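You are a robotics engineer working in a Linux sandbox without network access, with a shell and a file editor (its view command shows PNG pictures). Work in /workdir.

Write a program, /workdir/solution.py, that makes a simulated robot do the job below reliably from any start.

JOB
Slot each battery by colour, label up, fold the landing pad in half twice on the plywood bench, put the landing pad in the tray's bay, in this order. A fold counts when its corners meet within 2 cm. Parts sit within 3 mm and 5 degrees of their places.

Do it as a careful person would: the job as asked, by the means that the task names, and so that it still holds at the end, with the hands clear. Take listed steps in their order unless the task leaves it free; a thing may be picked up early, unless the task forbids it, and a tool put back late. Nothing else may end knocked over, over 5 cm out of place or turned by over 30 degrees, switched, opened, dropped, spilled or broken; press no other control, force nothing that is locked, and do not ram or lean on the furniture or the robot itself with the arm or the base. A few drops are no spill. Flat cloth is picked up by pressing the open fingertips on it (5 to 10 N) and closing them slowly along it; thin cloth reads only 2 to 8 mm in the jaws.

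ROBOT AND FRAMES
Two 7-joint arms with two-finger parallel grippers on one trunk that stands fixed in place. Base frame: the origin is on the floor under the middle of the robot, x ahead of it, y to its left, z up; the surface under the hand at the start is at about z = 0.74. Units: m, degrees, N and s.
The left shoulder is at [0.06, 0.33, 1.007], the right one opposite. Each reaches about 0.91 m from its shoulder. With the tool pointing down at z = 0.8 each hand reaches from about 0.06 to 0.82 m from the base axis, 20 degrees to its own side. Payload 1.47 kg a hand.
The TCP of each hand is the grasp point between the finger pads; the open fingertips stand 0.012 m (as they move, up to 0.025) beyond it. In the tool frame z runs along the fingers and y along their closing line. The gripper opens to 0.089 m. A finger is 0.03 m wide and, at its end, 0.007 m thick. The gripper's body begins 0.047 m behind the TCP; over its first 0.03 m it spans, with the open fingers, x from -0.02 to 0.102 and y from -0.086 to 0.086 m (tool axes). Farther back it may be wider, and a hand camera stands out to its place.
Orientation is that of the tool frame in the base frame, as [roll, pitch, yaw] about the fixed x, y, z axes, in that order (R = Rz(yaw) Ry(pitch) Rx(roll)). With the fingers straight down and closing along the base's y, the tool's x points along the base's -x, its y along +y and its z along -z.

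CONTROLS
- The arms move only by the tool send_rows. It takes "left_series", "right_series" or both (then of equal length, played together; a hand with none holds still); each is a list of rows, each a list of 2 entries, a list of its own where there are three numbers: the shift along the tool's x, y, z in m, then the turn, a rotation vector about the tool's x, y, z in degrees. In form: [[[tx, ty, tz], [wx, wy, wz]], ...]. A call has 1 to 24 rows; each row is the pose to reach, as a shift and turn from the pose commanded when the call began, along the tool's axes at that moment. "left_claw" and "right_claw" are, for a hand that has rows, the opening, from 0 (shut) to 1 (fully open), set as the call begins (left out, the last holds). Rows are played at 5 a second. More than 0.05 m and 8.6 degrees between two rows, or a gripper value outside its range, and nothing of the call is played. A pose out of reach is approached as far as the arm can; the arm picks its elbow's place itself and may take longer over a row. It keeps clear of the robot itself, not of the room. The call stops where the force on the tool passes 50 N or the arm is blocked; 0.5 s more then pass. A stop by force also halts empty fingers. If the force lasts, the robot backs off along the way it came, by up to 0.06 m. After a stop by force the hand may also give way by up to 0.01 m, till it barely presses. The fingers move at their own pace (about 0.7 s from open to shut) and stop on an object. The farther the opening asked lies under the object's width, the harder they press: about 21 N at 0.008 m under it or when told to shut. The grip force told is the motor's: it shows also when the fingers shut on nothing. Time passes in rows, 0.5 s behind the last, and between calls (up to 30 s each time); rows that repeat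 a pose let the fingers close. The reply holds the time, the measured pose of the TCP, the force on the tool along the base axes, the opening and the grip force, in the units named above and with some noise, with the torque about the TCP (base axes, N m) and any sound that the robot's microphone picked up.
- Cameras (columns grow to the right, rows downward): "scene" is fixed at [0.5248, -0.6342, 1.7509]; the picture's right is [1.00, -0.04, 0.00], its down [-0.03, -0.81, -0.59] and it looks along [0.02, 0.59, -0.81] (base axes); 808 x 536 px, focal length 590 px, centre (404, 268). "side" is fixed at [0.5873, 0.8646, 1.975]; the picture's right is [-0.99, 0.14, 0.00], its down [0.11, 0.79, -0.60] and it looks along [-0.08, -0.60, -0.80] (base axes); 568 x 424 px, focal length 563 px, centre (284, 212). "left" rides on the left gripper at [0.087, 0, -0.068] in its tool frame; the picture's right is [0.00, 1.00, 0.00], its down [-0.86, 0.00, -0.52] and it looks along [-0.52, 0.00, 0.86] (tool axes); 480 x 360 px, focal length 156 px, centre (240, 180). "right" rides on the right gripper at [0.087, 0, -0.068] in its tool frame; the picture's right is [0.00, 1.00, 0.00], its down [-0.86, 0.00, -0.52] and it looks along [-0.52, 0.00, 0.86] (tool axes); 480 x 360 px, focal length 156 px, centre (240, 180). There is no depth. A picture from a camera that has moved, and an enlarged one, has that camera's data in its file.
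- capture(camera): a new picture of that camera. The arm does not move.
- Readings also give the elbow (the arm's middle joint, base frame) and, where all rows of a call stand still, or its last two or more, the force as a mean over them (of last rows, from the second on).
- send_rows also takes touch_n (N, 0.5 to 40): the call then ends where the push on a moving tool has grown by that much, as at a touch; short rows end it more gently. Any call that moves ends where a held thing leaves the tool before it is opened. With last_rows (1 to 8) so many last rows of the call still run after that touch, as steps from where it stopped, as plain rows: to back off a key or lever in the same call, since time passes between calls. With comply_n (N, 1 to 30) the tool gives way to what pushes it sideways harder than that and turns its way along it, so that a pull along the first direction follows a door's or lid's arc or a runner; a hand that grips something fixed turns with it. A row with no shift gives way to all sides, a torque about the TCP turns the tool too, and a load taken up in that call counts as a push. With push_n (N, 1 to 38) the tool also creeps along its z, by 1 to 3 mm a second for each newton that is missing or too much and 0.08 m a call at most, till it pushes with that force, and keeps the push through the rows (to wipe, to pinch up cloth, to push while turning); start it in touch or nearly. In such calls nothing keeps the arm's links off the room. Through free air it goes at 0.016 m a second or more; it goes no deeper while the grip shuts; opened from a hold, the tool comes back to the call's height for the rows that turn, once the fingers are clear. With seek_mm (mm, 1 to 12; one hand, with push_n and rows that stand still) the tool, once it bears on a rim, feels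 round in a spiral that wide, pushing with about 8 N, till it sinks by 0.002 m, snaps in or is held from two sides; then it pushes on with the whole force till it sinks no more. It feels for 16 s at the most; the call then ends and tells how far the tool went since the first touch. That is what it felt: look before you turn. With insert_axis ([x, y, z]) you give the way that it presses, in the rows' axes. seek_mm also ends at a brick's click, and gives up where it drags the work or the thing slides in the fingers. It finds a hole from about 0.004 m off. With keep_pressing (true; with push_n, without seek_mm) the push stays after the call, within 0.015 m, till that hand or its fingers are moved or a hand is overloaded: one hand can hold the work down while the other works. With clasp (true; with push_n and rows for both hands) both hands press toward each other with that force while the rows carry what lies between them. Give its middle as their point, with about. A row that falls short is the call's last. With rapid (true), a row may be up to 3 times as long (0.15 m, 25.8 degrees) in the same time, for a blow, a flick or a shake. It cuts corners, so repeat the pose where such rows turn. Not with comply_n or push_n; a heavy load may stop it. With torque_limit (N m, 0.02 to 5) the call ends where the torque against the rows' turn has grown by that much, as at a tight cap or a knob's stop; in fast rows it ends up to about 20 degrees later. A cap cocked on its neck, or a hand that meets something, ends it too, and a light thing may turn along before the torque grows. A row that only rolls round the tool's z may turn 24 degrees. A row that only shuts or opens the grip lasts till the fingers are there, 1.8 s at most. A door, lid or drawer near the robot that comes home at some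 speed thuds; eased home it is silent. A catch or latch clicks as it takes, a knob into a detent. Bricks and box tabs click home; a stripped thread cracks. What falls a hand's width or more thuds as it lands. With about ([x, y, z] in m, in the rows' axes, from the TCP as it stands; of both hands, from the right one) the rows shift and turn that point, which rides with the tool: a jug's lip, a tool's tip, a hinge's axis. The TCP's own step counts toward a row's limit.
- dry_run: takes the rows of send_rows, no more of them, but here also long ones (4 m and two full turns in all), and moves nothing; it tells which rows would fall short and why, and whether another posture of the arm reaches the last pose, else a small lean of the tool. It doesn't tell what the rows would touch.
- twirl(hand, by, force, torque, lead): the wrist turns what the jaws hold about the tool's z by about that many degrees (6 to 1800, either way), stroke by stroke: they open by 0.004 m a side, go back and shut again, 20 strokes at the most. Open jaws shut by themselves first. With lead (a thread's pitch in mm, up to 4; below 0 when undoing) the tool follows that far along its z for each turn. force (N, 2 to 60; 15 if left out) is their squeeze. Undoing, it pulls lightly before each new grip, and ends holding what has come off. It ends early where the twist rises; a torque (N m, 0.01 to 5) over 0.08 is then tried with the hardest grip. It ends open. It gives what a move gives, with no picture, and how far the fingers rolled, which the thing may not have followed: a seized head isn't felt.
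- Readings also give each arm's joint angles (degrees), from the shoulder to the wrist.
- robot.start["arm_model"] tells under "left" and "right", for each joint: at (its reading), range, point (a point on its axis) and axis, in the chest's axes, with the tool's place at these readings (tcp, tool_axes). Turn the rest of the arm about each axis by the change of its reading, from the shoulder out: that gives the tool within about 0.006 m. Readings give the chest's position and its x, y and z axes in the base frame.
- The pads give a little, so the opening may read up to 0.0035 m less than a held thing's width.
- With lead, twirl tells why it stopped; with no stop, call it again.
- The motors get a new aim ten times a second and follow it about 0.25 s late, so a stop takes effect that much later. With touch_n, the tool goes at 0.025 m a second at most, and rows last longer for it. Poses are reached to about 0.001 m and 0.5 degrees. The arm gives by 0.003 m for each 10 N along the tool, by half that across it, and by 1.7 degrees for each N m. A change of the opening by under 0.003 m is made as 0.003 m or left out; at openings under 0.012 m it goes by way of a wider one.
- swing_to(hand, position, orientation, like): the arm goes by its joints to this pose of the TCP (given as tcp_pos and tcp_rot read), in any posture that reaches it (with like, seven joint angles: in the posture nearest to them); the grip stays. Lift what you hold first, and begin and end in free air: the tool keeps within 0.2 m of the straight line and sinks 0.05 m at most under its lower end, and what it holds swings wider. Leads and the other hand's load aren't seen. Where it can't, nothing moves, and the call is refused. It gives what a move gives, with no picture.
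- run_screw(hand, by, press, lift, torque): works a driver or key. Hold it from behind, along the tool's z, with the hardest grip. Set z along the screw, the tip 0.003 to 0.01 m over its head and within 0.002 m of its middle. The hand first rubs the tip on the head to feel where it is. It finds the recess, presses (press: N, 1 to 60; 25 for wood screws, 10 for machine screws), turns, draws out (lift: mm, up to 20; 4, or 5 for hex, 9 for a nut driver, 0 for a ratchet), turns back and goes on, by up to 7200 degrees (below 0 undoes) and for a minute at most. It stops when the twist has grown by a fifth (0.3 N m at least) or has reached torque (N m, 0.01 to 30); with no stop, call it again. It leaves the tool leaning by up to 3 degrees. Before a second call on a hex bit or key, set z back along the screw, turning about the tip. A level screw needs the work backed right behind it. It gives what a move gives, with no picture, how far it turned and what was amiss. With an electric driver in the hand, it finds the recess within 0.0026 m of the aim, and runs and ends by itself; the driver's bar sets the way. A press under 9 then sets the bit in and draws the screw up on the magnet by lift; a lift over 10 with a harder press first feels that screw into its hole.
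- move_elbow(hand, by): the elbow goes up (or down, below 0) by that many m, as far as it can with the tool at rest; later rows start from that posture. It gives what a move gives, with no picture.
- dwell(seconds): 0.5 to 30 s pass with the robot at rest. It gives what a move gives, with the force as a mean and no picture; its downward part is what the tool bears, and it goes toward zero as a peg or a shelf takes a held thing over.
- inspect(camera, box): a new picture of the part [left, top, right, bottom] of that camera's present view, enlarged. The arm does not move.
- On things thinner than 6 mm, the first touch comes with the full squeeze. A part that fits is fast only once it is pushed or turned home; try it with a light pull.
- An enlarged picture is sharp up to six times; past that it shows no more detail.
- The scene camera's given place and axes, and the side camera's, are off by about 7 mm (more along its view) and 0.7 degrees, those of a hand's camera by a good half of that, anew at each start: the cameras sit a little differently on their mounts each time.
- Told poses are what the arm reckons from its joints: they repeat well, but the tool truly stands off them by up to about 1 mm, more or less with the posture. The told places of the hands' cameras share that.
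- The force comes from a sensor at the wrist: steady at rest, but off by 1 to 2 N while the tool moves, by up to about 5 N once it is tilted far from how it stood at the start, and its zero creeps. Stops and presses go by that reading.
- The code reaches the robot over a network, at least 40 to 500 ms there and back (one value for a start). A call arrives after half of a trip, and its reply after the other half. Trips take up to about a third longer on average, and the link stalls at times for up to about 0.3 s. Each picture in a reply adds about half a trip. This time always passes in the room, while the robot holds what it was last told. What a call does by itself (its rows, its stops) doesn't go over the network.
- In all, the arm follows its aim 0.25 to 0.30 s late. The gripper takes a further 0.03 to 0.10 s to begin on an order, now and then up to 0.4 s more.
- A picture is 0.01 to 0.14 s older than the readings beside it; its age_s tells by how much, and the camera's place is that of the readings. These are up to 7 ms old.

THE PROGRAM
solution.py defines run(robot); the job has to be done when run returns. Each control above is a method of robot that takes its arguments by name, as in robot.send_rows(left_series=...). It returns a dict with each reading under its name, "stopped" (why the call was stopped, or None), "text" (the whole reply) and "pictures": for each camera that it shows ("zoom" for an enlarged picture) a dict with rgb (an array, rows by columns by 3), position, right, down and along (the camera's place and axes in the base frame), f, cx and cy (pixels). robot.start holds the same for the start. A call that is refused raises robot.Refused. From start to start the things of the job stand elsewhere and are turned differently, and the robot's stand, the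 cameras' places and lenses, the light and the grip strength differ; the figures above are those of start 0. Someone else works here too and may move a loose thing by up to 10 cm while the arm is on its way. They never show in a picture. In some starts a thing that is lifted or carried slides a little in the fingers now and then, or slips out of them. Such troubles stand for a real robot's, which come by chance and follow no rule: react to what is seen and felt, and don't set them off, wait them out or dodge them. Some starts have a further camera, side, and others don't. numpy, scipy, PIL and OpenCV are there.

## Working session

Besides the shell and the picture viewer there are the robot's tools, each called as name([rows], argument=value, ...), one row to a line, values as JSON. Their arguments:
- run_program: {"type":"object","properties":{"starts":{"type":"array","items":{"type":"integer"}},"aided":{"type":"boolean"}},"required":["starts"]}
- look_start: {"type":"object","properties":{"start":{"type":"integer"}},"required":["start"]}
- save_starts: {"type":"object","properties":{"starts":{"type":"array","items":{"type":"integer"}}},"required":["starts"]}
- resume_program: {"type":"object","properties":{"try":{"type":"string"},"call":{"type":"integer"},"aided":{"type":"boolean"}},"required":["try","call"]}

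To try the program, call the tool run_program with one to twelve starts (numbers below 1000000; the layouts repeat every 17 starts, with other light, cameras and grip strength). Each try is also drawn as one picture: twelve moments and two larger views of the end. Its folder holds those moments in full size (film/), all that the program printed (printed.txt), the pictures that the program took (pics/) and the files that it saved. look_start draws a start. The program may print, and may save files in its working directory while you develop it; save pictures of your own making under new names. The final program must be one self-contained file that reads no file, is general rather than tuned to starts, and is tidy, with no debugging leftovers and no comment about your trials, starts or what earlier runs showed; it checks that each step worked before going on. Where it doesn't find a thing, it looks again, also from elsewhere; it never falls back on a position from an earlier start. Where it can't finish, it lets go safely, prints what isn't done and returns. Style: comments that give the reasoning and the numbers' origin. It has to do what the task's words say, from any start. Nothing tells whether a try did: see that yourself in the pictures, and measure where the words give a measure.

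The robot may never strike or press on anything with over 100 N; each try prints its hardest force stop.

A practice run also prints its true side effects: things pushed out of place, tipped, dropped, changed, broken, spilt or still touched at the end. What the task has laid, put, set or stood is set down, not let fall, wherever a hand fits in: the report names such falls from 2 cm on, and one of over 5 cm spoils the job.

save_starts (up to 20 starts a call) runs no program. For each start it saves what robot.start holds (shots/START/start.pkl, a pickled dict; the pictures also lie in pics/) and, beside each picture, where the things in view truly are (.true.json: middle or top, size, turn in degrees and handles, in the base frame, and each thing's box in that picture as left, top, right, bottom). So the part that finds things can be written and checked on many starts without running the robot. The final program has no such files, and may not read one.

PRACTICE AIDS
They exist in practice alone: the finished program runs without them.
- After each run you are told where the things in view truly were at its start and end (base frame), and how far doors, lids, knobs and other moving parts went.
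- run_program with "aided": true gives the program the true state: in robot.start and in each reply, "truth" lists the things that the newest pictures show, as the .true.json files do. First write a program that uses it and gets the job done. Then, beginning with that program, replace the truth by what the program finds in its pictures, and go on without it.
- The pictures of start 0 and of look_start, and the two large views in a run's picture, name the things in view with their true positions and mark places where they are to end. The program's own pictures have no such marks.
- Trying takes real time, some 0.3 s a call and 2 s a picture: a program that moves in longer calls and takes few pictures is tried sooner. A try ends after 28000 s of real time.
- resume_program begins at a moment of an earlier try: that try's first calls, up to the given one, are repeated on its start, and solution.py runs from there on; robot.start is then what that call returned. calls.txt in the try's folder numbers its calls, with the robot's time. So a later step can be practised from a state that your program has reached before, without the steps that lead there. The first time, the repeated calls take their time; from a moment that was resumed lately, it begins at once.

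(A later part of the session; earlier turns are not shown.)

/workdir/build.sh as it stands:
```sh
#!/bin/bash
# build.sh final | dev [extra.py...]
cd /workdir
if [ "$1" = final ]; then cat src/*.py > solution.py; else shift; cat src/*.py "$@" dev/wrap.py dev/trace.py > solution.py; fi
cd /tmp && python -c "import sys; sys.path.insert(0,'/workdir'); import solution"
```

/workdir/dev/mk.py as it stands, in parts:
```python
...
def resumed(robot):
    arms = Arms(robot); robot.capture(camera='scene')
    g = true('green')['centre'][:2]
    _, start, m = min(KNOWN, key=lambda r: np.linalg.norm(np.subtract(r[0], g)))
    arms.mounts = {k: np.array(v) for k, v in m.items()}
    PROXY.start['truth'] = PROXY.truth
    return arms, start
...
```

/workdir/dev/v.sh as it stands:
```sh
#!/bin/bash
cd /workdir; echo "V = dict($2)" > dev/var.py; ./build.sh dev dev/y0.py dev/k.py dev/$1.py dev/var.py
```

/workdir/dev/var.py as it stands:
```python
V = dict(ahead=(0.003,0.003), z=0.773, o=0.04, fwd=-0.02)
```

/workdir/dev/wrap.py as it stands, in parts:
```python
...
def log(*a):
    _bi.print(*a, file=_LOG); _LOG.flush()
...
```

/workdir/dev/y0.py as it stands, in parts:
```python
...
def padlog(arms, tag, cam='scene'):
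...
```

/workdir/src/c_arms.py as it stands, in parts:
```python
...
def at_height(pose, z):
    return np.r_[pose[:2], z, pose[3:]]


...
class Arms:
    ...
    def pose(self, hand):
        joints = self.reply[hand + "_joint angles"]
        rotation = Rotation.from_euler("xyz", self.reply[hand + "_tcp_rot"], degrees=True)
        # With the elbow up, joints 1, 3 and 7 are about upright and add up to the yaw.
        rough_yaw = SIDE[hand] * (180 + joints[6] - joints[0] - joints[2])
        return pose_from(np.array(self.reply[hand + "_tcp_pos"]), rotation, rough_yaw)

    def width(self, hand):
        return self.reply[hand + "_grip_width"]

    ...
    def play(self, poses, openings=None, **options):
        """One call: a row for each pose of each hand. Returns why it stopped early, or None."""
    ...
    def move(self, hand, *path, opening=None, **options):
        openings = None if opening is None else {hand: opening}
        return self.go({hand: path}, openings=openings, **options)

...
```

```bash
cd /workdir && grep -E "^#(3[4-9]|4[0-6]) " runs/027_start23/log.txt | cut -c1-200; cat > dev/y4.py <<'E'
def DEV(robot):
    arms, start = resumed(robot)
    hand = 'left'; p = arms.aims[hand].copy()
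    for k in range(V['n']):
        for o, f, rows in V['seq']:
            if f: arms.play({hand: [at_height(p, arms.pose(hand)[2])] * rows}, {hand: o}, push_n=f); arms.aims[hand][2] = arms.pose(hand)[2]
            else: arms.play({hand: [arms.aims[hand]] * rows}, {hand: o})
            log('   width', o, arms.width(hand), arms.reply['left_finger_force'])
    arms.move(hand, at_height(p, 0.835) + np.r_[0, -0.02, np.zeros(4)], step=0.015)
    log('   width', arms.width(hand)); padlog(arms, 'lifted', 'left')
E
dev/v.sh y4 "n=1, seq=[(0,3,4),(0.014,3,2),(0,3,4)]"
```

```text
#34 55.9  [trial<DEV] {} l: [0.4191, 0.2944, 0.7895] [179.9, 0.1, -1.7] F[0.0, 0.4, -0.1] w0.0626/0.0  
#35 57.0  [pinch<trial<DEV] {'left_claw': 0.7} l: [0.4197, 0.2934, 0.7649] [179.9, 0.1, -1.7] F[0.1, -0.1, 0.2] w0.0626/0.1  
#36 58.3  [pinch<trial<DEV] {'push_n': 7, 'left_claw': 0.7} l: [0.4203, 0.2927, 0.761] [179.5, 0.0, -1.8] F[-1.9, -0.9, 8.1] w0.0632/2.5  
#37 59.7  [pinch<trial<DEV] {'push_n': 7, 'left_claw': 0.56} l: [0.4216, 0.2893, 0.7628] [-179.8, -0.1, -1.7] F[-0.3, 2.1, 10.6] w0.052/3.3  
#38 61.2  [pinch<trial<DEV] {'push_n': 7, 'left_claw': 0.43} l: [0.422, 0.2845, 0.7643] [-179.3, -0.3, -1.6] F[0.5, 5.2, 10.9] w0.0394/2.9  
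#39 62.6  [pinch<trial<DEV] {'push_n': 7, 'left_claw': 0.29} l: [0.4208, 0.2781, 0.765] [-179.4, -0.2, -1.7] F[-0.2, 5.1, 12.2] w0.0269/2.4  
#40 64.0  [pinch<trial<DEV] {'push_n': 7, 'left_claw': 0.16} l: [0.4203, 0.2698, 0.7662] [-180.0, -0.2, -1.5] F[-1.7, 2.8, 12.7] w0.0143/2.9  
#41 65.3  [pinch<trial<DEV] {'push_n': 7, 'left_claw': 0.0} l: [0.419, 0.2625, 0.7669] [180.0, -0.2, -1.8] F[-0.4, 1.7, 8.7] w0.0092/26.3  
#42 67.1  [trial<DEV] {} l: [0.4167, 0.2426, 0.8328] [179.9, 0.0, -1.8] F[0.1, 0.0, 0.2] w0.002/8.1  
#43 capture {'camera': 'left'} [trial<DEV]
#44 68.7  [trial<DEV] {} l: [0.417, 0.2623, 0.7821] [179.9, 0.2, -1.9] F[0.2, 0.0, 0.2] w0.002/7.6  
#45 70.1  [trial<DEV] {'left_claw': 0.7} l: [0.4186, 0.2936, 0.8081] [179.9, 0.0, -1.9] F[-0.1, 0.1, 0.2] w0.0626/0.0  
#46 capture {'camera': 'left'} [trial<DEV]
```

```bash
cd /workdir && ls && wc -l src/*.py dev/*.py && cat src/a_head.py src/e_pad.py src/f_main.py
```

```text
build.sh
dev
log.txt
pics
runs
shots
solution.py
src
start0
    41 src/a_head.py
   230 src/b_vision.py
   178 src/c_arms.py
   294 src/d_packs.py
   348 src/e_pad.py
     8 src/f_main.py
   162 dev/base.py
    26 dev/e1.py
    27 dev/e2.py
    17 dev/e3.py
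    23 dev/e4.py
    14 dev/e5.py
    24 dev/e6.py
    28 dev/e7.py
    10 dev/k.py
    10 dev/last.py
    18 dev/mk.py
    14 dev/mont.py
   245 dev/p0.py
     9 dev/show.py
    23 dev/trace.py
    18 dev/util.py
    52 dev/v0.py
     1 dev/var.py
    43 dev/wrap.py
    85 dev/x1.py
    17 dev/x2.py
    35 dev/x3.py
    19 dev/x4.py
    39 dev/y0.py
     2 dev/y1.py
    45 dev/y2.py
    22 dev/y3.py
    10 dev/y4.py
  2137 total
"""Slot the flight packs by colour, fold the landing pad twice, lay it in the tray's bay.

Lengths are in m and angles in degrees, in the base frame. All places come from the two hand
cameras; the constants are sizes of the things and of the robot.
"""
from collections import namedtuple
from itertools import product

import cv2
import numpy as np
from scipy.ndimage import gaussian_filter1d
from scipy.optimize import least_squares
from scipy.spatial.transform import Rotation

# The robot, from its data sheet.
BENCH = 0.74
SHOULDER = {"left": np.array([0.06, 0.33]), "right": np.array([0.06, -0.33])}
SIDE = {"left": 1, "right": -1}
FULL_OPENING = 0.089
CAMERA_ON_TOOL = np.array([0.087, 0.0, -0.068])
TOOL_DOWN = Rotation.from_euler("xyz", [180, 0, 180], degrees=True)
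TIP = 0.025      # nearly shut fingertips stand this far beyond the TCP
WRIST = 0.247    # from the TCP back to the wrist's middle
REACH = 0.69     # from a shoulder, tool straight down at the bench, less 2 cm to spare

# The things, as measured in plan views.
PACK = np.array([0.062, 0.034, 0.033])
LABEL_OFFSET = 0.0056                       # from the pack's middle, along it
FOAM = BENCH + 0.030                        # top of the foam, on which the colour strips lie
POCKET_FLOOR = BENCH + 0.016
BAY_FLOOR = BENCH + 0.004
TRAY_RIM = BENCH + 0.036
SLOT_Y = 0.074 * np.array([1.5, 0.5, -0.5, -1.5])
POCKET_X = 0.031                            # tray frame: origin amid the strips, x to the bay
TRAY_X, TRAY_Y = (-0.016, 0.344), (-0.155, 0.155)


class Unfinished(Exception):
    """A step that could not be made to work."""


# ---------------------------------------------------------------- the landing pad

Outline = namedtuple("Outline", "points middle size turn area")

PAD = 0.33
PINCH = 0.04            # opening for a pinch; wider ones bunch the cloth and jam in the jaws
ONE_PLY = 0.0008        # empty jaws read 0, and about 2 mm for each ply
ON_CLOTH = BENCH + 0.11  # a hand at this height is well clear of the lying pad
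# Places of the left camera, 0.38 m over the bench, from which to see the pad's near edge.
PAD_SURVEY = [(0.68, 0.2), (0.6, 0.3), (0.7, 0.38), (0.68, 0.02), (0.5, 0.15)]
# The hanging pad is drawn away from the robot as it touches down (x, z of the hands), so that
# its hem trails flat and isn't folded under; then the hands come back over the lying part.
HANG = (0.31, 1.12)
DRAPE = [(0.33, 1.09), (0.45, 1.035), (0.63, 0.855), (0.57, 0.875), (0.52, 0.87)]


def unit(heading):
    return np.array([np.cos(np.radians(heading)), np.sin(np.radians(heading))])


def frame(turn):
    """Rows: the directions ahead and to the left, turned by some degrees."""
    return np.array([unit(turn), unit(turn + 90)])


def turn_of(left, right):
    """By how much the line between two points is turned from the base's y axis."""
    return np.degrees(np.arctan2(*(left - right)[::-1])) - 90


def outline_in(view, floor=BENCH):
    """The largest orange patch, laid on a floor; None if there is none."""
    rgb, points = view.plan(np.array([0, 0, floor + 0.001, 0, 0]), (0.2, 1.0), (-0.8, 0.7), 0.0015)
    # The chroma of plywood is about (0.2, -0.35), that of the pad (0.9, -1.2).
    c = chroma(rgb)
    orange = (c[..., 0] > 0.52) & (c[..., 1] < -0.55) & (rgb[..., 0] > 60)
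    white = (c[..., 1] > -0.16) & (rgb[..., 2] > 135)
    # No white print is over 45 mm from orange; growing the mask bridges its blurred border.
    mask = np.uint8(orange | white & (cv2.dilate(np.uint8(orange), np.ones((61, 61))) > 0))
    parts = cv2.connectedComponents(cv2.dilate(mask, np.ones((7, 7))))[1] * mask
    counts = np.bincount(parts.ravel(), minlength=2)[1:]
    if counts.max() < 200:
        return None
    points = points[parts == 1 + counts.argmax()][:, :2]
    hull = cv2.convexHull(points.astype(np.float32))
    middle, _, angle = cv2.minAreaRect(hull)
    turn = wrapped(angle, 90)
    return Outline(points, np.array(middle), np.ptp(points @ frame(turn).T, axis=0), turn,
                   cv2.contourArea(hull))


def corner(outline, heading):
    return outline.points[np.argmax(outline.points @ unit(heading))]


def corner_near(arms, hand, expected, heading):
    """A corner of the pad, in an enlarged picture; None if it isn't about where expected."""
    outline = outline_in(arms.look(hand, np.r_[expected, BENCH], 0.05))
    if outline is not None:
        near = outline.points[np.abs(outline.points - expected).max(axis=1) < 0.045]
        if len(near):
            seen = corner(outline._replace(points=near), heading)
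            if np.linalg.norm(seen - expected) < 0.025:
                return seen
    return None


def has_shape(outline, size):
    """A full rectangle of this size. Corners 2 cm apart would widen it by 1 cm or more."""
    return (np.abs(np.sort(outline.size) - np.sort(size)).max() < 0.025
            and outline.area > 0.85 * np.prod(outline.size))


def look_down(arms, hand, near, floor=BENCH):
    """The folded pad's outline, seen from straight above; searched for if it isn't near."""
    for spot in [near] + [np.subtract(place, (0.08, 0)) for place in PAD_SURVEY]:
        for _ in range(3):
            # The camera sees 40 degrees toward the fingers but only 18 the other way.
            place = np.r_[min(spot[0] + 0.06, 0.76), spot[1], BENCH + 0.33]
            station = within_reach(hand, camera_at(place, 180 * SIDE[hand]))
            arms.travel(hand, station, ON_CLOTH, opening=FULL_OPENING)
            outline = outline_in(arms.look(hand), floor)
            if outline is None:
                break
            if np.linalg.norm(outline.middle - spot) < 0.04:
                return outline
            spot = outline.middle
    raise Unfinished("I can't find the landing pad")


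def pinch(arms, poses, opening, sweep=(0.0, 0.0), floor=BENCH, force=7):
    """Press the open fingertips on the cloth with 7 N and close them slowly.

    Meanwhile the hands shift by sweep: half the opening keeps one finger where it is. There is no
    step between 14 mm and shut, because the jaws reach narrow openings by way of wider ones.
    """
    tips = np.interp(opening, (0.03, 0.06, FULL_OPENING), (TIP, 0.021, 0.013))
    arms.go({hand: [at_height(pose, floor + tips + 0.005)] for hand, pose in poses.items()},
            step=0.02, openings=dict.fromkeys(poses, opening))
    steps = list(np.linspace(opening, 0.014, 1 + int(np.ceil((opening - 0.014) / 0.012)))) + [0]
    for width in steps:
        shift = np.r_[np.multiply(sweep, 1 - width / opening), np.zeros(4)]
        rows = 3 if width in (opening, 0) else 1
        arms.play({hand: [at_height(pose, arms.aims[hand][2]) + shift] * rows
                   for hand, pose in poses.items()}, dict.fromkeys(poses, width), push_n=force)
        for hand in poses:
            arms.aims[hand][2] = arms.pose(hand)[2]


def pat(arms, hand, xy, yaw, floor=BENCH):
    """Press the cloth flat at one place. Its plies rub, so it mostly stays down."""
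    pose = leaned(hand, hand_pose(xy, floor + TIP, yaw))
    arms.travel(hand, at_height(pose, pose[2] + 0.035), pose[2] + 0.06, opening=0)
    arms.move(hand, pose, step=0.006, touch_n=3)
    arms.move(hand, at_height(pose, pose[2] + 0.06), step=0.02)


def leaned(hand, pose):
    """The pose, leaned about the fingertips just as far as the arm needs to reach it."""
    heading = np.degrees(np.arctan2(*(pose[:2] - SHOULDER[hand])[::-1]))
    for lean in range(0, 40, 2):
        result = np.r_[pose[:4], leaning(lean, heading)]
        result[:3] += (0, 0, -TIP) - attitude(result).apply([0, 0, TIP])
        if overreach(hand, result) < 0:
            break
    return result


def abreast(left, right, z):
    """Both hands over two points, jaws closing across the line between them, cameras inward."""
    turn = turn_of(left, right)
    return {"left": hand_pose(left, z, 90 + turn), "right": hand_pose(right, z, turn - 90)}


def follow(arms, stations, step=0.025, **options):
    return arms.go({hand: [poses[hand] for poses in stations] for hand in SIDE}, step, **options)


def grips_at(corners, ahead, inward, z):
    """Both hands' poses, ahead of two corners (one distance for each hand) and inward of them."""
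    x, y = frame(turn_of(*corners))
    return abreast(corners[0] + ahead[0] * x - inward * y, corners[1] + ahead[1] * x + inward * y, z)


def near_corners(arms):
    """The left and the right end of the spread pad's edge toward the robot."""
    for place in PAD_SURVEY:
        arms.travel("left", camera_at(np.r_[place, BENCH + 0.38], 180), 1.0, opening=FULL_OPENING)
        outline = outline_in(arms.look("left"))
        if outline is not None:
            corners = corner(outline, 135), corner(outline, -135)
            if abs(np.linalg.norm(np.subtract(*corners)) - PAD) < 0.025:
                return corners
    raise Unfinished("I can't make out the landing pad's corners")


def draw_nearer(arms, corners):
    """Slide the pad toward the right arm by its right corner, along its diagonal to keep it flat."""
    heading = turn_of(*corners) - 135
    pose = hand_pose(corners[1] - 0.03 * unit(heading), BENCH + TIP + 0.004, 180)
    arms.travel("left", pose, ON_CLOTH, opening=0)
    arms.play({"left": [pose] * 3}, push_n=5)
    arms.aims["left"][2] = arms.pose("left")[2]
    arms.move("left", arms.aims["left"] + np.r_[0.1 * unit(heading), np.zeros(4)], step=0.01,
              push_n=5)
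    arms.move("left", at_height(arms.pose("left"), ON_CLOTH))


def both_hold(arms):
    return min(arms.width(hand) for hand in SIDE) > ONE_PLY


def release(arms, hands):
    """Let go of cloth that lies just under the fingertips, and lift the hands off it."""
    arms.play({hand: [arms.aims[hand]] * 3 for hand in hands}, dict.fromkeys(hands, 0.035))
    arms.go({hand: [at_height(arms.aims[hand], ON_CLOTH)] for hand in hands}, step=0.02)


def take_near_corners(arms):
    """Pinch both near corners and lift them a little. Returns how far apart the hands are."""
    for _ in range(6):
        corners = near_corners(arms)
        if overreach("right", hand_pose(corners[1], BENCH + TIP, 0)) > -0.02:
            draw_nearer(arms, corners)
            continue
        follow(arms, [grips_at(corners, (0, 0), 0, z) for z in (0.9, 0.83)], 0.04,
               openings=dict.fromkeys(SIDE, PINCH))
        turn = turn_of(*corners)
        corners = [corner_near(arms, hand, expected, turn + 135 * SIDE[hand])
                   for hand, expected in zip(SIDE, corners)]
        if not any(seen is None for seen in corners):
            # The outer finger stands on the bench and scoops the edge up; the fingers' sides
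            # are flush with the pad's sides.
            poses = grips_at(corners, (0.015, 0.015), 0.014, 0.8)
            follow(arms, [poses])
            pinch(arms, poses, PINCH)
            follow(arms, [poses], 0.02)
            if both_hold(arms):
                return np.linalg.norm(poses["left"][:2] - poses["right"][:2])
            follow(arms, [grips_at(corners, (0.015, 0.015), 0.014, BENCH + 0.03)], 0.01)
            release(arms, SIDE)
        arms.park("right")
    raise Unfinished("I can't pick up the landing pad")


def fold_toward_robot(arms, tray):
    """The first fold. Returns about where the middle of the folded strip lies.

    The pad is hung up by its near corners, which also shakes out a turned-over corner, draped on
    the bench beside the tray, and the held corners are laid on the other two.
    """
    span = take_near_corners(arms)
    y = max(0.08, tray.pose[1] + 0.38, YC)

    def station(x, z):
        return abreast(np.array([x, y + span / 2]), np.array([x, y - span / 2]), z)

    follow(arms, [station(*HANG)], 0.035)
    arms.robot.dwell(seconds=1)
    if not both_hold(arms):
        raise Unfinished("the landing pad slipped")
    follow(arms, [station(*place) for place in DRAPE])
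    outlines = [outline_in(arms.look(hand)) for hand in SIDE]
    if None in outlines or not both_hold(arms):
        raise Unfinished("the landing pad slipped")
    # The held part is in the air and seems wider than it is; 150 degrees picks the lying corners.
    corners = [corner(outline, 150 * SIDE[hand]) for hand, outline in zip(SIDE, outlines)]
    inward = (np.linalg.norm(np.subtract(*corners)) - span) / 2 - 0.003
    # The pinched hem stands up in the jaws, and falls out ahead of them as they open.
    ahead = np.array(LAND1)
    follow(arms, [grips_at(corners, ahead + 0.03, inward, 0.82),
                  grips_at(corners, ahead, inward, 0.79)])
    follow(arms, [grips_at(corners, ahead, inward, BENCH + TIP + 0.017)], 0.006)
    release(arms, SIDE)
    arms.park("right")
    return np.mean(corners, axis=0) + (PAD / 4, 0)


def take_left_edge(arms, hand, near, size, opening, plies, floor=BENCH):
    """Pinch the middle of the folded pad's left edge. Returns its outline before the pinch.

    The inner finger pins the pad while the outer one sweeps all the layers up against it. The
    jaws must then read within plies: less is a lost layer, more is a wad of the top one alone.
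    """
    for attempt in range(6):
        outline = look_down(arms, hand, near, floor)
        near, (x, y) = outline.middle, frame(outline.turn)
        if attempt == 0 and not has_shape(outline, size):
            raise Unfinished("the landing pad doesn't lie as it should after the fold")
        along = near @ x + (-0.007, 0.008, -0.02)[attempt % 3]

        def grip(seen):
            edge = (seen.points[np.abs(seen.points @ x - along) < 0.015] @ y).max(initial=-1)
            return hand_pose(along * x + (edge + OUT2 - opening / 2) * y, floor + 0.08,
                             180 * SIDE[hand] + outline.turn)

        arms.travel(hand, grip(outline), ON_CLOTH, opening=opening)
        close = outline_in(arms.look(hand, np.r_[grip(outline)[:2] + 0.03 * x, floor], 0.07), floor)
        if close is None or np.linalg.norm(
                corner(close, outline.turn + 45) - corner(outline, outline.turn + 45)) > 0.02:
            continue
        pose = grip(close)
        arms.move(hand, at_height(pose, floor + 0.06))
        pinch(arms, {hand: pose}, opening, -y * opening / 2, floor)
        low = arms.aims[hand]
        if plies[0] < arms.width(hand) < plies[1]:
            arms.move(hand, low + np.r_[-0.005 * y, 0.035, np.zeros(3)], step=0.015)
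            if arms.width(hand) > plies[0]:
                return outline
        # Opening toward the edge strokes the cloth flat again.
        low = at_height(low, floor + TIP + 0.006)
        arms.move(hand, low, step=0.015)
        arms.move(hand, low + np.r_[opening * y, np.zeros(4)], step=0.01, opening=0.03)
    raise Unfinished("I can't get hold of all the landing pad's layers")


def fold_to_right(arms, near):
    """The second fold: the strip's left end onto its right end. Returns the middle of the pad."""
    strip = take_left_edge(arms, "left", near, (PAD / 2, PAD), W2, PLIES2)
    x, y = frame(strip.turn)
    start, target = arms.aims["left"], corner(strip, strip.turn - 135)
    along = (start[:2] - corner(strip, strip.turn + 135)) @ x

    def station(to_go, z):
        return hand_pose(target + along * x + (LAND2 + to_go) * y, z, start[3])

    way = (start[:2] - station(0, 0)[:2]) @ y
    arms.move("left", station(way - 0.045, 0.86), station(way / 2, 0.875), step=0.025)
    # The sweep slides the strip by some millimetres, so look where its end is now.
    seen = corner_near(arms, "left", target, strip.turn - 135)
    target = target if seen is None else seen
    arms.move("left", station(0.05, 0.845), station(0, 0.794), step=0.025)
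    arms.move("left", station(0, 0.778), step=0.008)
    # The leading finger, as it opens and goes on, irons out the hem that stood up in the jaws.
    arms.play({"left": [station(-0.0075, 0.778), station(-0.015, 0.778)]}, {"left": 0.03})
    arms.move("left", station(-0.06, 0.78), step=0.01)
    pat(arms, "left", target + 0.012 * (x + y), start[3])
    arms.park("left")
    return target + PAD / 4 * (x + y)


def lay_in_bay(arms, tray, near, floor=BENCH):
    """Carry the pad by its spine, and draw it into the bay so that it trails flat."""
    pad = take_left_edge(arms, "right", near, (PAD / 2, PAD / 2), W3, PLIES3, floor)
    x, y = frame(tray.pose[3])
    start = arms.aims["right"]
    hanging = PAD / 2 - (W3 - OUT2)
    touch = BAY_FLOOR + TIP + hanging
    # High enough to clear the slotted packs, whose tops are 49 mm over the bench, by 35 mm.
    high = BENCH + 0.049 + 0.035 + TIP + hanging + 0.01
    yaw = tray.pose[3] - 180
    end = point_on(tray.pose, BAY_X)[:2] + (start[:2] - pad.middle) @ unit(pad.turn) * x
    end += (PAD / 4 - W3 / 2) * y

    def station(to_go, z):
        return leaned("right", hand_pose(end - to_go * y, z, yaw))

    arms.move("right", hand_pose(start[:2] - 0.6 * hanging * unit(pad.turn + 90), high, yaw),
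              step=0.02)
    arms.move("right", station(0.17, high), step=0.03)
    arms.move("right", station(0.17, touch + 0.025), station(0.1, touch - 0.015),
              station(0.02, 0.8), station(0, 0.782), step=0.02)
    release(arms, ["right"])


def lies_in_bay(tray, outline):
    x, y = ((outline.points - tray.pose[:2]) @ frame(tray.pose[3]).T).T
    return np.abs(x - BAY_X).max() < BAY[0] / 2 and np.abs(y).max() < BAY[1] / 2


def stow_pad(arms, tray, near):
    floor = BENCH
    for _ in range(3):
        tray = refind_tray(arms, tray)
        lay_in_bay(arms, tray, near, floor)
        tray = refind_tray(arms, tray)
        pad = look_down(arms, "right", point_on(tray.pose, BAY_X)[:2], BAY_FLOOR)
        if lies_in_bay(tray, pad):
            x, y = frame(pad.turn)
            pat(arms, "right", corner(pad, pad.turn - 135) + 0.012 * (x + y), -180, BAY_FLOOR)
            return tray
        near = pad.middle
    raise Unfinished("the landing pad isn't in the bay")


YC, LAND1, W2, OUT2, LAND2, PLIES2, W3, PLIES3 = 0, (0.025, 0.010), 0.04, 0.007, 0.041, (0.0037, 0.0065), 0.065, (0.0037, 0.0085)
BAY_X, BAY = 0.208, (0.264, 0.302)

def run(robot):
    arms = Arms(robot)
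    try:
        arms.swing("left", hand_pose((0.36, 0.45), 1.0, 90))
        tray = slot_packs(arms, find_tray(arms))
        arms.park("right")
    except Unfinished as trouble:
        print("Not done:", trouble)
```

```bash
cd /workdir && cat dev/y0.py dev/y1.py dev/y2.py dev/y4.py dev/v.sh dev/pl.sh build.sh dev/mk.py
```

```text
TRACE = []
def padlog(arms, tag, cam='scene'):
    if 'truth' not in PROXY.start: return
    arms.robot.capture(camera=cam)
    t = true('landing')
    if t is None: log('@@', tag, 'none'); return
    C = np.array(t['own_corners'])
    d = lambda a, b: round(1000 * np.linalg.norm(C[a] - C[b]))
    log('@@', tag, (C * 1000).round().astype(int).tolist(), 'open', t['lies_open'], 'top', t['top_z'], 'c', t['centre'],
        'd03,d12', d(0, 3), d(1, 2), 'max', max(d(a, b) for a in range(4) for b in range(4)))
    return C
def _after(name):
    f = globals()[name]
    def w(arms, *a, **k):
        if name == 'pat': padlog(arms, 'before_pat')
        r = f(arms, *a, **k); padlog(arms, name); return r
    globals()[name] = w
for _n in 'draw_nearer fold_toward_robot take_left_edge pat'.split(): _after(_n)
_pinch = pinch
def pinch(arms, poses, *a, **k):
    _pinch(arms, poses, *a, **k); log('   width', *[arms.width(h) for h in poses])
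_has = has_shape
def has_shape(o, size):
    r = _has(o, size); log('   shape', o.middle, o.size, round(o.turn, 1), round(o.area / np.prod(o.size), 3), r); return r
def layout():
    c = [t for t in PROXY.start['truth'] if t['name'].startswith('landing')][0]['centre'][:2]
    table = [[0.728,0.26],[0.607,0.151],[0.62,0.303],[0.607,0.132],[0.671,0.148],[0.617,0.171],[0.719,0.181],[0.699,0.296],[0.683,0.241],[0.697,0.206],[0.682,0.2],[0.626,0.127],[0.735,0.343],[0.696,0.274],[0.6,0.225],[0.697,0.306],[0.601,0.171]]
    return int(np.argmin(np.linalg.norm(np.array(table) - c, axis=1)))
def pad_only(robot):
    global YC
    arms = Arms(robot)
    arms.swing("left", hand_pose((0.36, 0.45), 1.0, 90))
    tray = find_tray(arms)
    labels = survey(arms, tray, range(4))
    calibrate_left(arms, labels)
    log('mounts', {k: v.round(4).tolist() for k, v in arms.mounts.items()})
    YC = max(l[1] for l in labels.values()) + 0.22
    stow_pad(arms, tray, fold_to_right(arms, fold_toward_robot(arms, tray)))
    arms.park('right')
def DEV(robot):
    pad_only(robot)
KINDS = dict(
 A=dict(xm=0.014, w=0.04, out=0.005, sweep=0),
 E=dict(xm=0.014, w=0.06, out=0.005, sweep=0),
 F=dict(xm=0.07, w=0.062, out=0.007, sweep=0.5),
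 G=dict(xm=0.07, w=0.048, out=-0.005, sweep=0.5),
 H=dict(xm=0.07, w=0.062, out=0.007, sweep=0),
 D=dict(xm=0.04, w=0.062, out=0.007, sweep=0.5),
)
def trial(arms, name, xm, w, out, sweep, force=7):
    hand = 'left'
    C = TRUE[0]
    A, B = C[3, :2], C[2, :2]
    turn = turn_of(A, B); x, y = frame(turn)
    along = A @ x + xm
    arms.travel(hand, hand_pose(along * x + (A @ y - 0.015) * y, 0.81, 180 + turn), 0.81, opening=w)
    o = outline_in(arms.look(hand, np.r_[arms.aims[hand][:2], BENCH], 0.07))
    edge = (o.points[np.abs(o.points @ x - along) < 0.015] @ y).max()
    pose = hand_pose(along * x + (edge + out - w / 2) * y, 0.79, 180 + turn)
    arms.move(hand, pose)
    _pinch(arms, {hand: pose}, w, -y * w * sweep, force=force)
    low = arms.aims[hand].copy(); w0 = arms.width(hand)
    arms.move(hand, at_height(low, 0.835) + np.r_[-0.02 * y, np.zeros(4)], step=0.015)
    w1 = arms.width(hand)
    arms.robot.capture(camera='left'); L = np.array(true('landing')['own_corners'])
    rel = lambda c: (1000 * np.r_[frame(turn) @ (c[:2] - low[:2]), c[2] - 0.81]).round().astype(int).tolist()
    at = lambda d, z: at_height(low, z) + np.r_[d * y, np.zeros(4)]
    arms.move(hand, at(0, 0.785), step=0.02)
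    arms.play({hand: [at(w * sweep / 2, 0.785), at(w * sweep, 0.785), at(w * sweep, 0.81)]}, {hand: w})
    arms.robot.capture(camera='left'); N = TRUE[0] = np.array(true('landing')['own_corners'])
    r = lambda v: (1000 * v).round().astype(int).tolist()
    log('@@ T', name, '| edge', round(1000 * (edge - A @ y)), 'pre', r(C[0] - C[3]), 'w', w0, w1, 'C0', rel(L[0]), 'C3', rel(L[3]), 'moved', r(N[3] - C[3]))
TRUE = [None]
ORDER = {18: 'FAGE', 21: 'GFAH', 22: 'AFHG', 23: 'FEDA', 26: 'HAFG', 27: 'DFEA', 31: 'EGFA', 33: 'FGAD'}
def quick(robot):
    global YC
    arms, start = resumed(robot)
    arms.swing("left", hand_pose((0.36, 0.45), 1.0, 90)); arms.swing("right", hand_pose((0.36, -0.35), 1.0, -90))
    t = true('grey')['centre']
    YC = max(t['centre'][1] for t in PROXY.truth if 'pack' in t['name']) + 0.21
    return arms, start, Tray(np.array([t[0] - 0.164, t[1], FOAM, 0, 0]), None)
def DEV(robot):
    arms, start, tray = quick(robot)
    fold_toward_robot(arms, tray)
    TRUE[0] = np.array(true('landing')['own_corners'])
    for k in ORDER[start]: trial(arms, k, **KINDS[k])
def DEV(robot):
    arms, start = resumed(robot)
    hand = 'left'; p = arms.aims[hand].copy()
    for k in range(V['n']):
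        for o, f, rows in V['seq']:
            if f: arms.play({hand: [at_height(p, arms.pose(hand)[2])] * rows}, {hand: o}, push_n=f); arms.aims[hand][2] = arms.pose(hand)[2]
            else: arms.play({hand: [arms.aims[hand]] * rows}, {hand: o})
            log('   width', o, arms.width(hand), arms.reply['left_finger_force'])
    arms.move(hand, at_height(p, 0.835) + np.r_[0, -0.02, np.zeros(4)], step=0.015)
    log('   width', arms.width(hand)); padlog(arms, 'lifted', 'left')
#!/bin/bash
cd /workdir; echo "V = dict($2)" > dev/var.py; ./build.sh dev dev/y0.py dev/k.py dev/$1.py dev/var.py
#!/bin/bash
# pl.sh run [pattern]
for d in $(ls -d /workdir/runs/$1_start* | sort -t t -k 3 -n); do echo "== ${d##*/}"; grep -E "${2:-^\{|@@|   corner|   shape|   width|Unfinished:|STOP|Error}" $d/log.txt | grep -vE '@@ (flat|before2)' | sed -E "s/ c \[[^]]*\]//; s/, /,/g; s/'//g" | cut -c1-${W:-170}; done
#!/bin/bash
# build.sh final | dev [extra.py...]
cd /workdir
if [ "$1" = final ]; then cat src/*.py > solution.py; else shift; cat src/*.py "$@" dev/wrap.py dev/trace.py > solution.py; fi
cd /tmp && python -c "import sys; sys.path.insert(0,'/workdir'); import solution"
# mk.py RUN: table of mounts for resumed tries, keyed by the green pack's place
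import sys,glob,pickle,re
rows=[]
for d in glob.glob(f'/workdir/runs/{sys.argv[1]}_start*'):
    m=[l for l in open(d+'/log.txt') if l.startswith('mounts')]
    P=pickle.load(open(d+'/pics.pkl','rb'))
    g=[t['centre'][:2] for k in sorted(P) for t in P[k]['truth'] or [] if t['name'].startswith('green')][-1]
    rows.append((g,int(d.split('start')[1]),eval(m[0][7:])))
print('KNOWN =',rows)
print('''
def resumed(robot):
    arms = Arms(robot); robot.capture(camera='scene')
    g = true('green')['centre'][:2]
    _, start, m = min(KNOWN, key=lambda r: np.linalg.norm(np.subtract(r[0], g)))
    arms.mounts = {k: np.array(v) for k, v in m.items()}
    PROXY.start['truth'] = PROXY.truth
    return arms, start
''')
```

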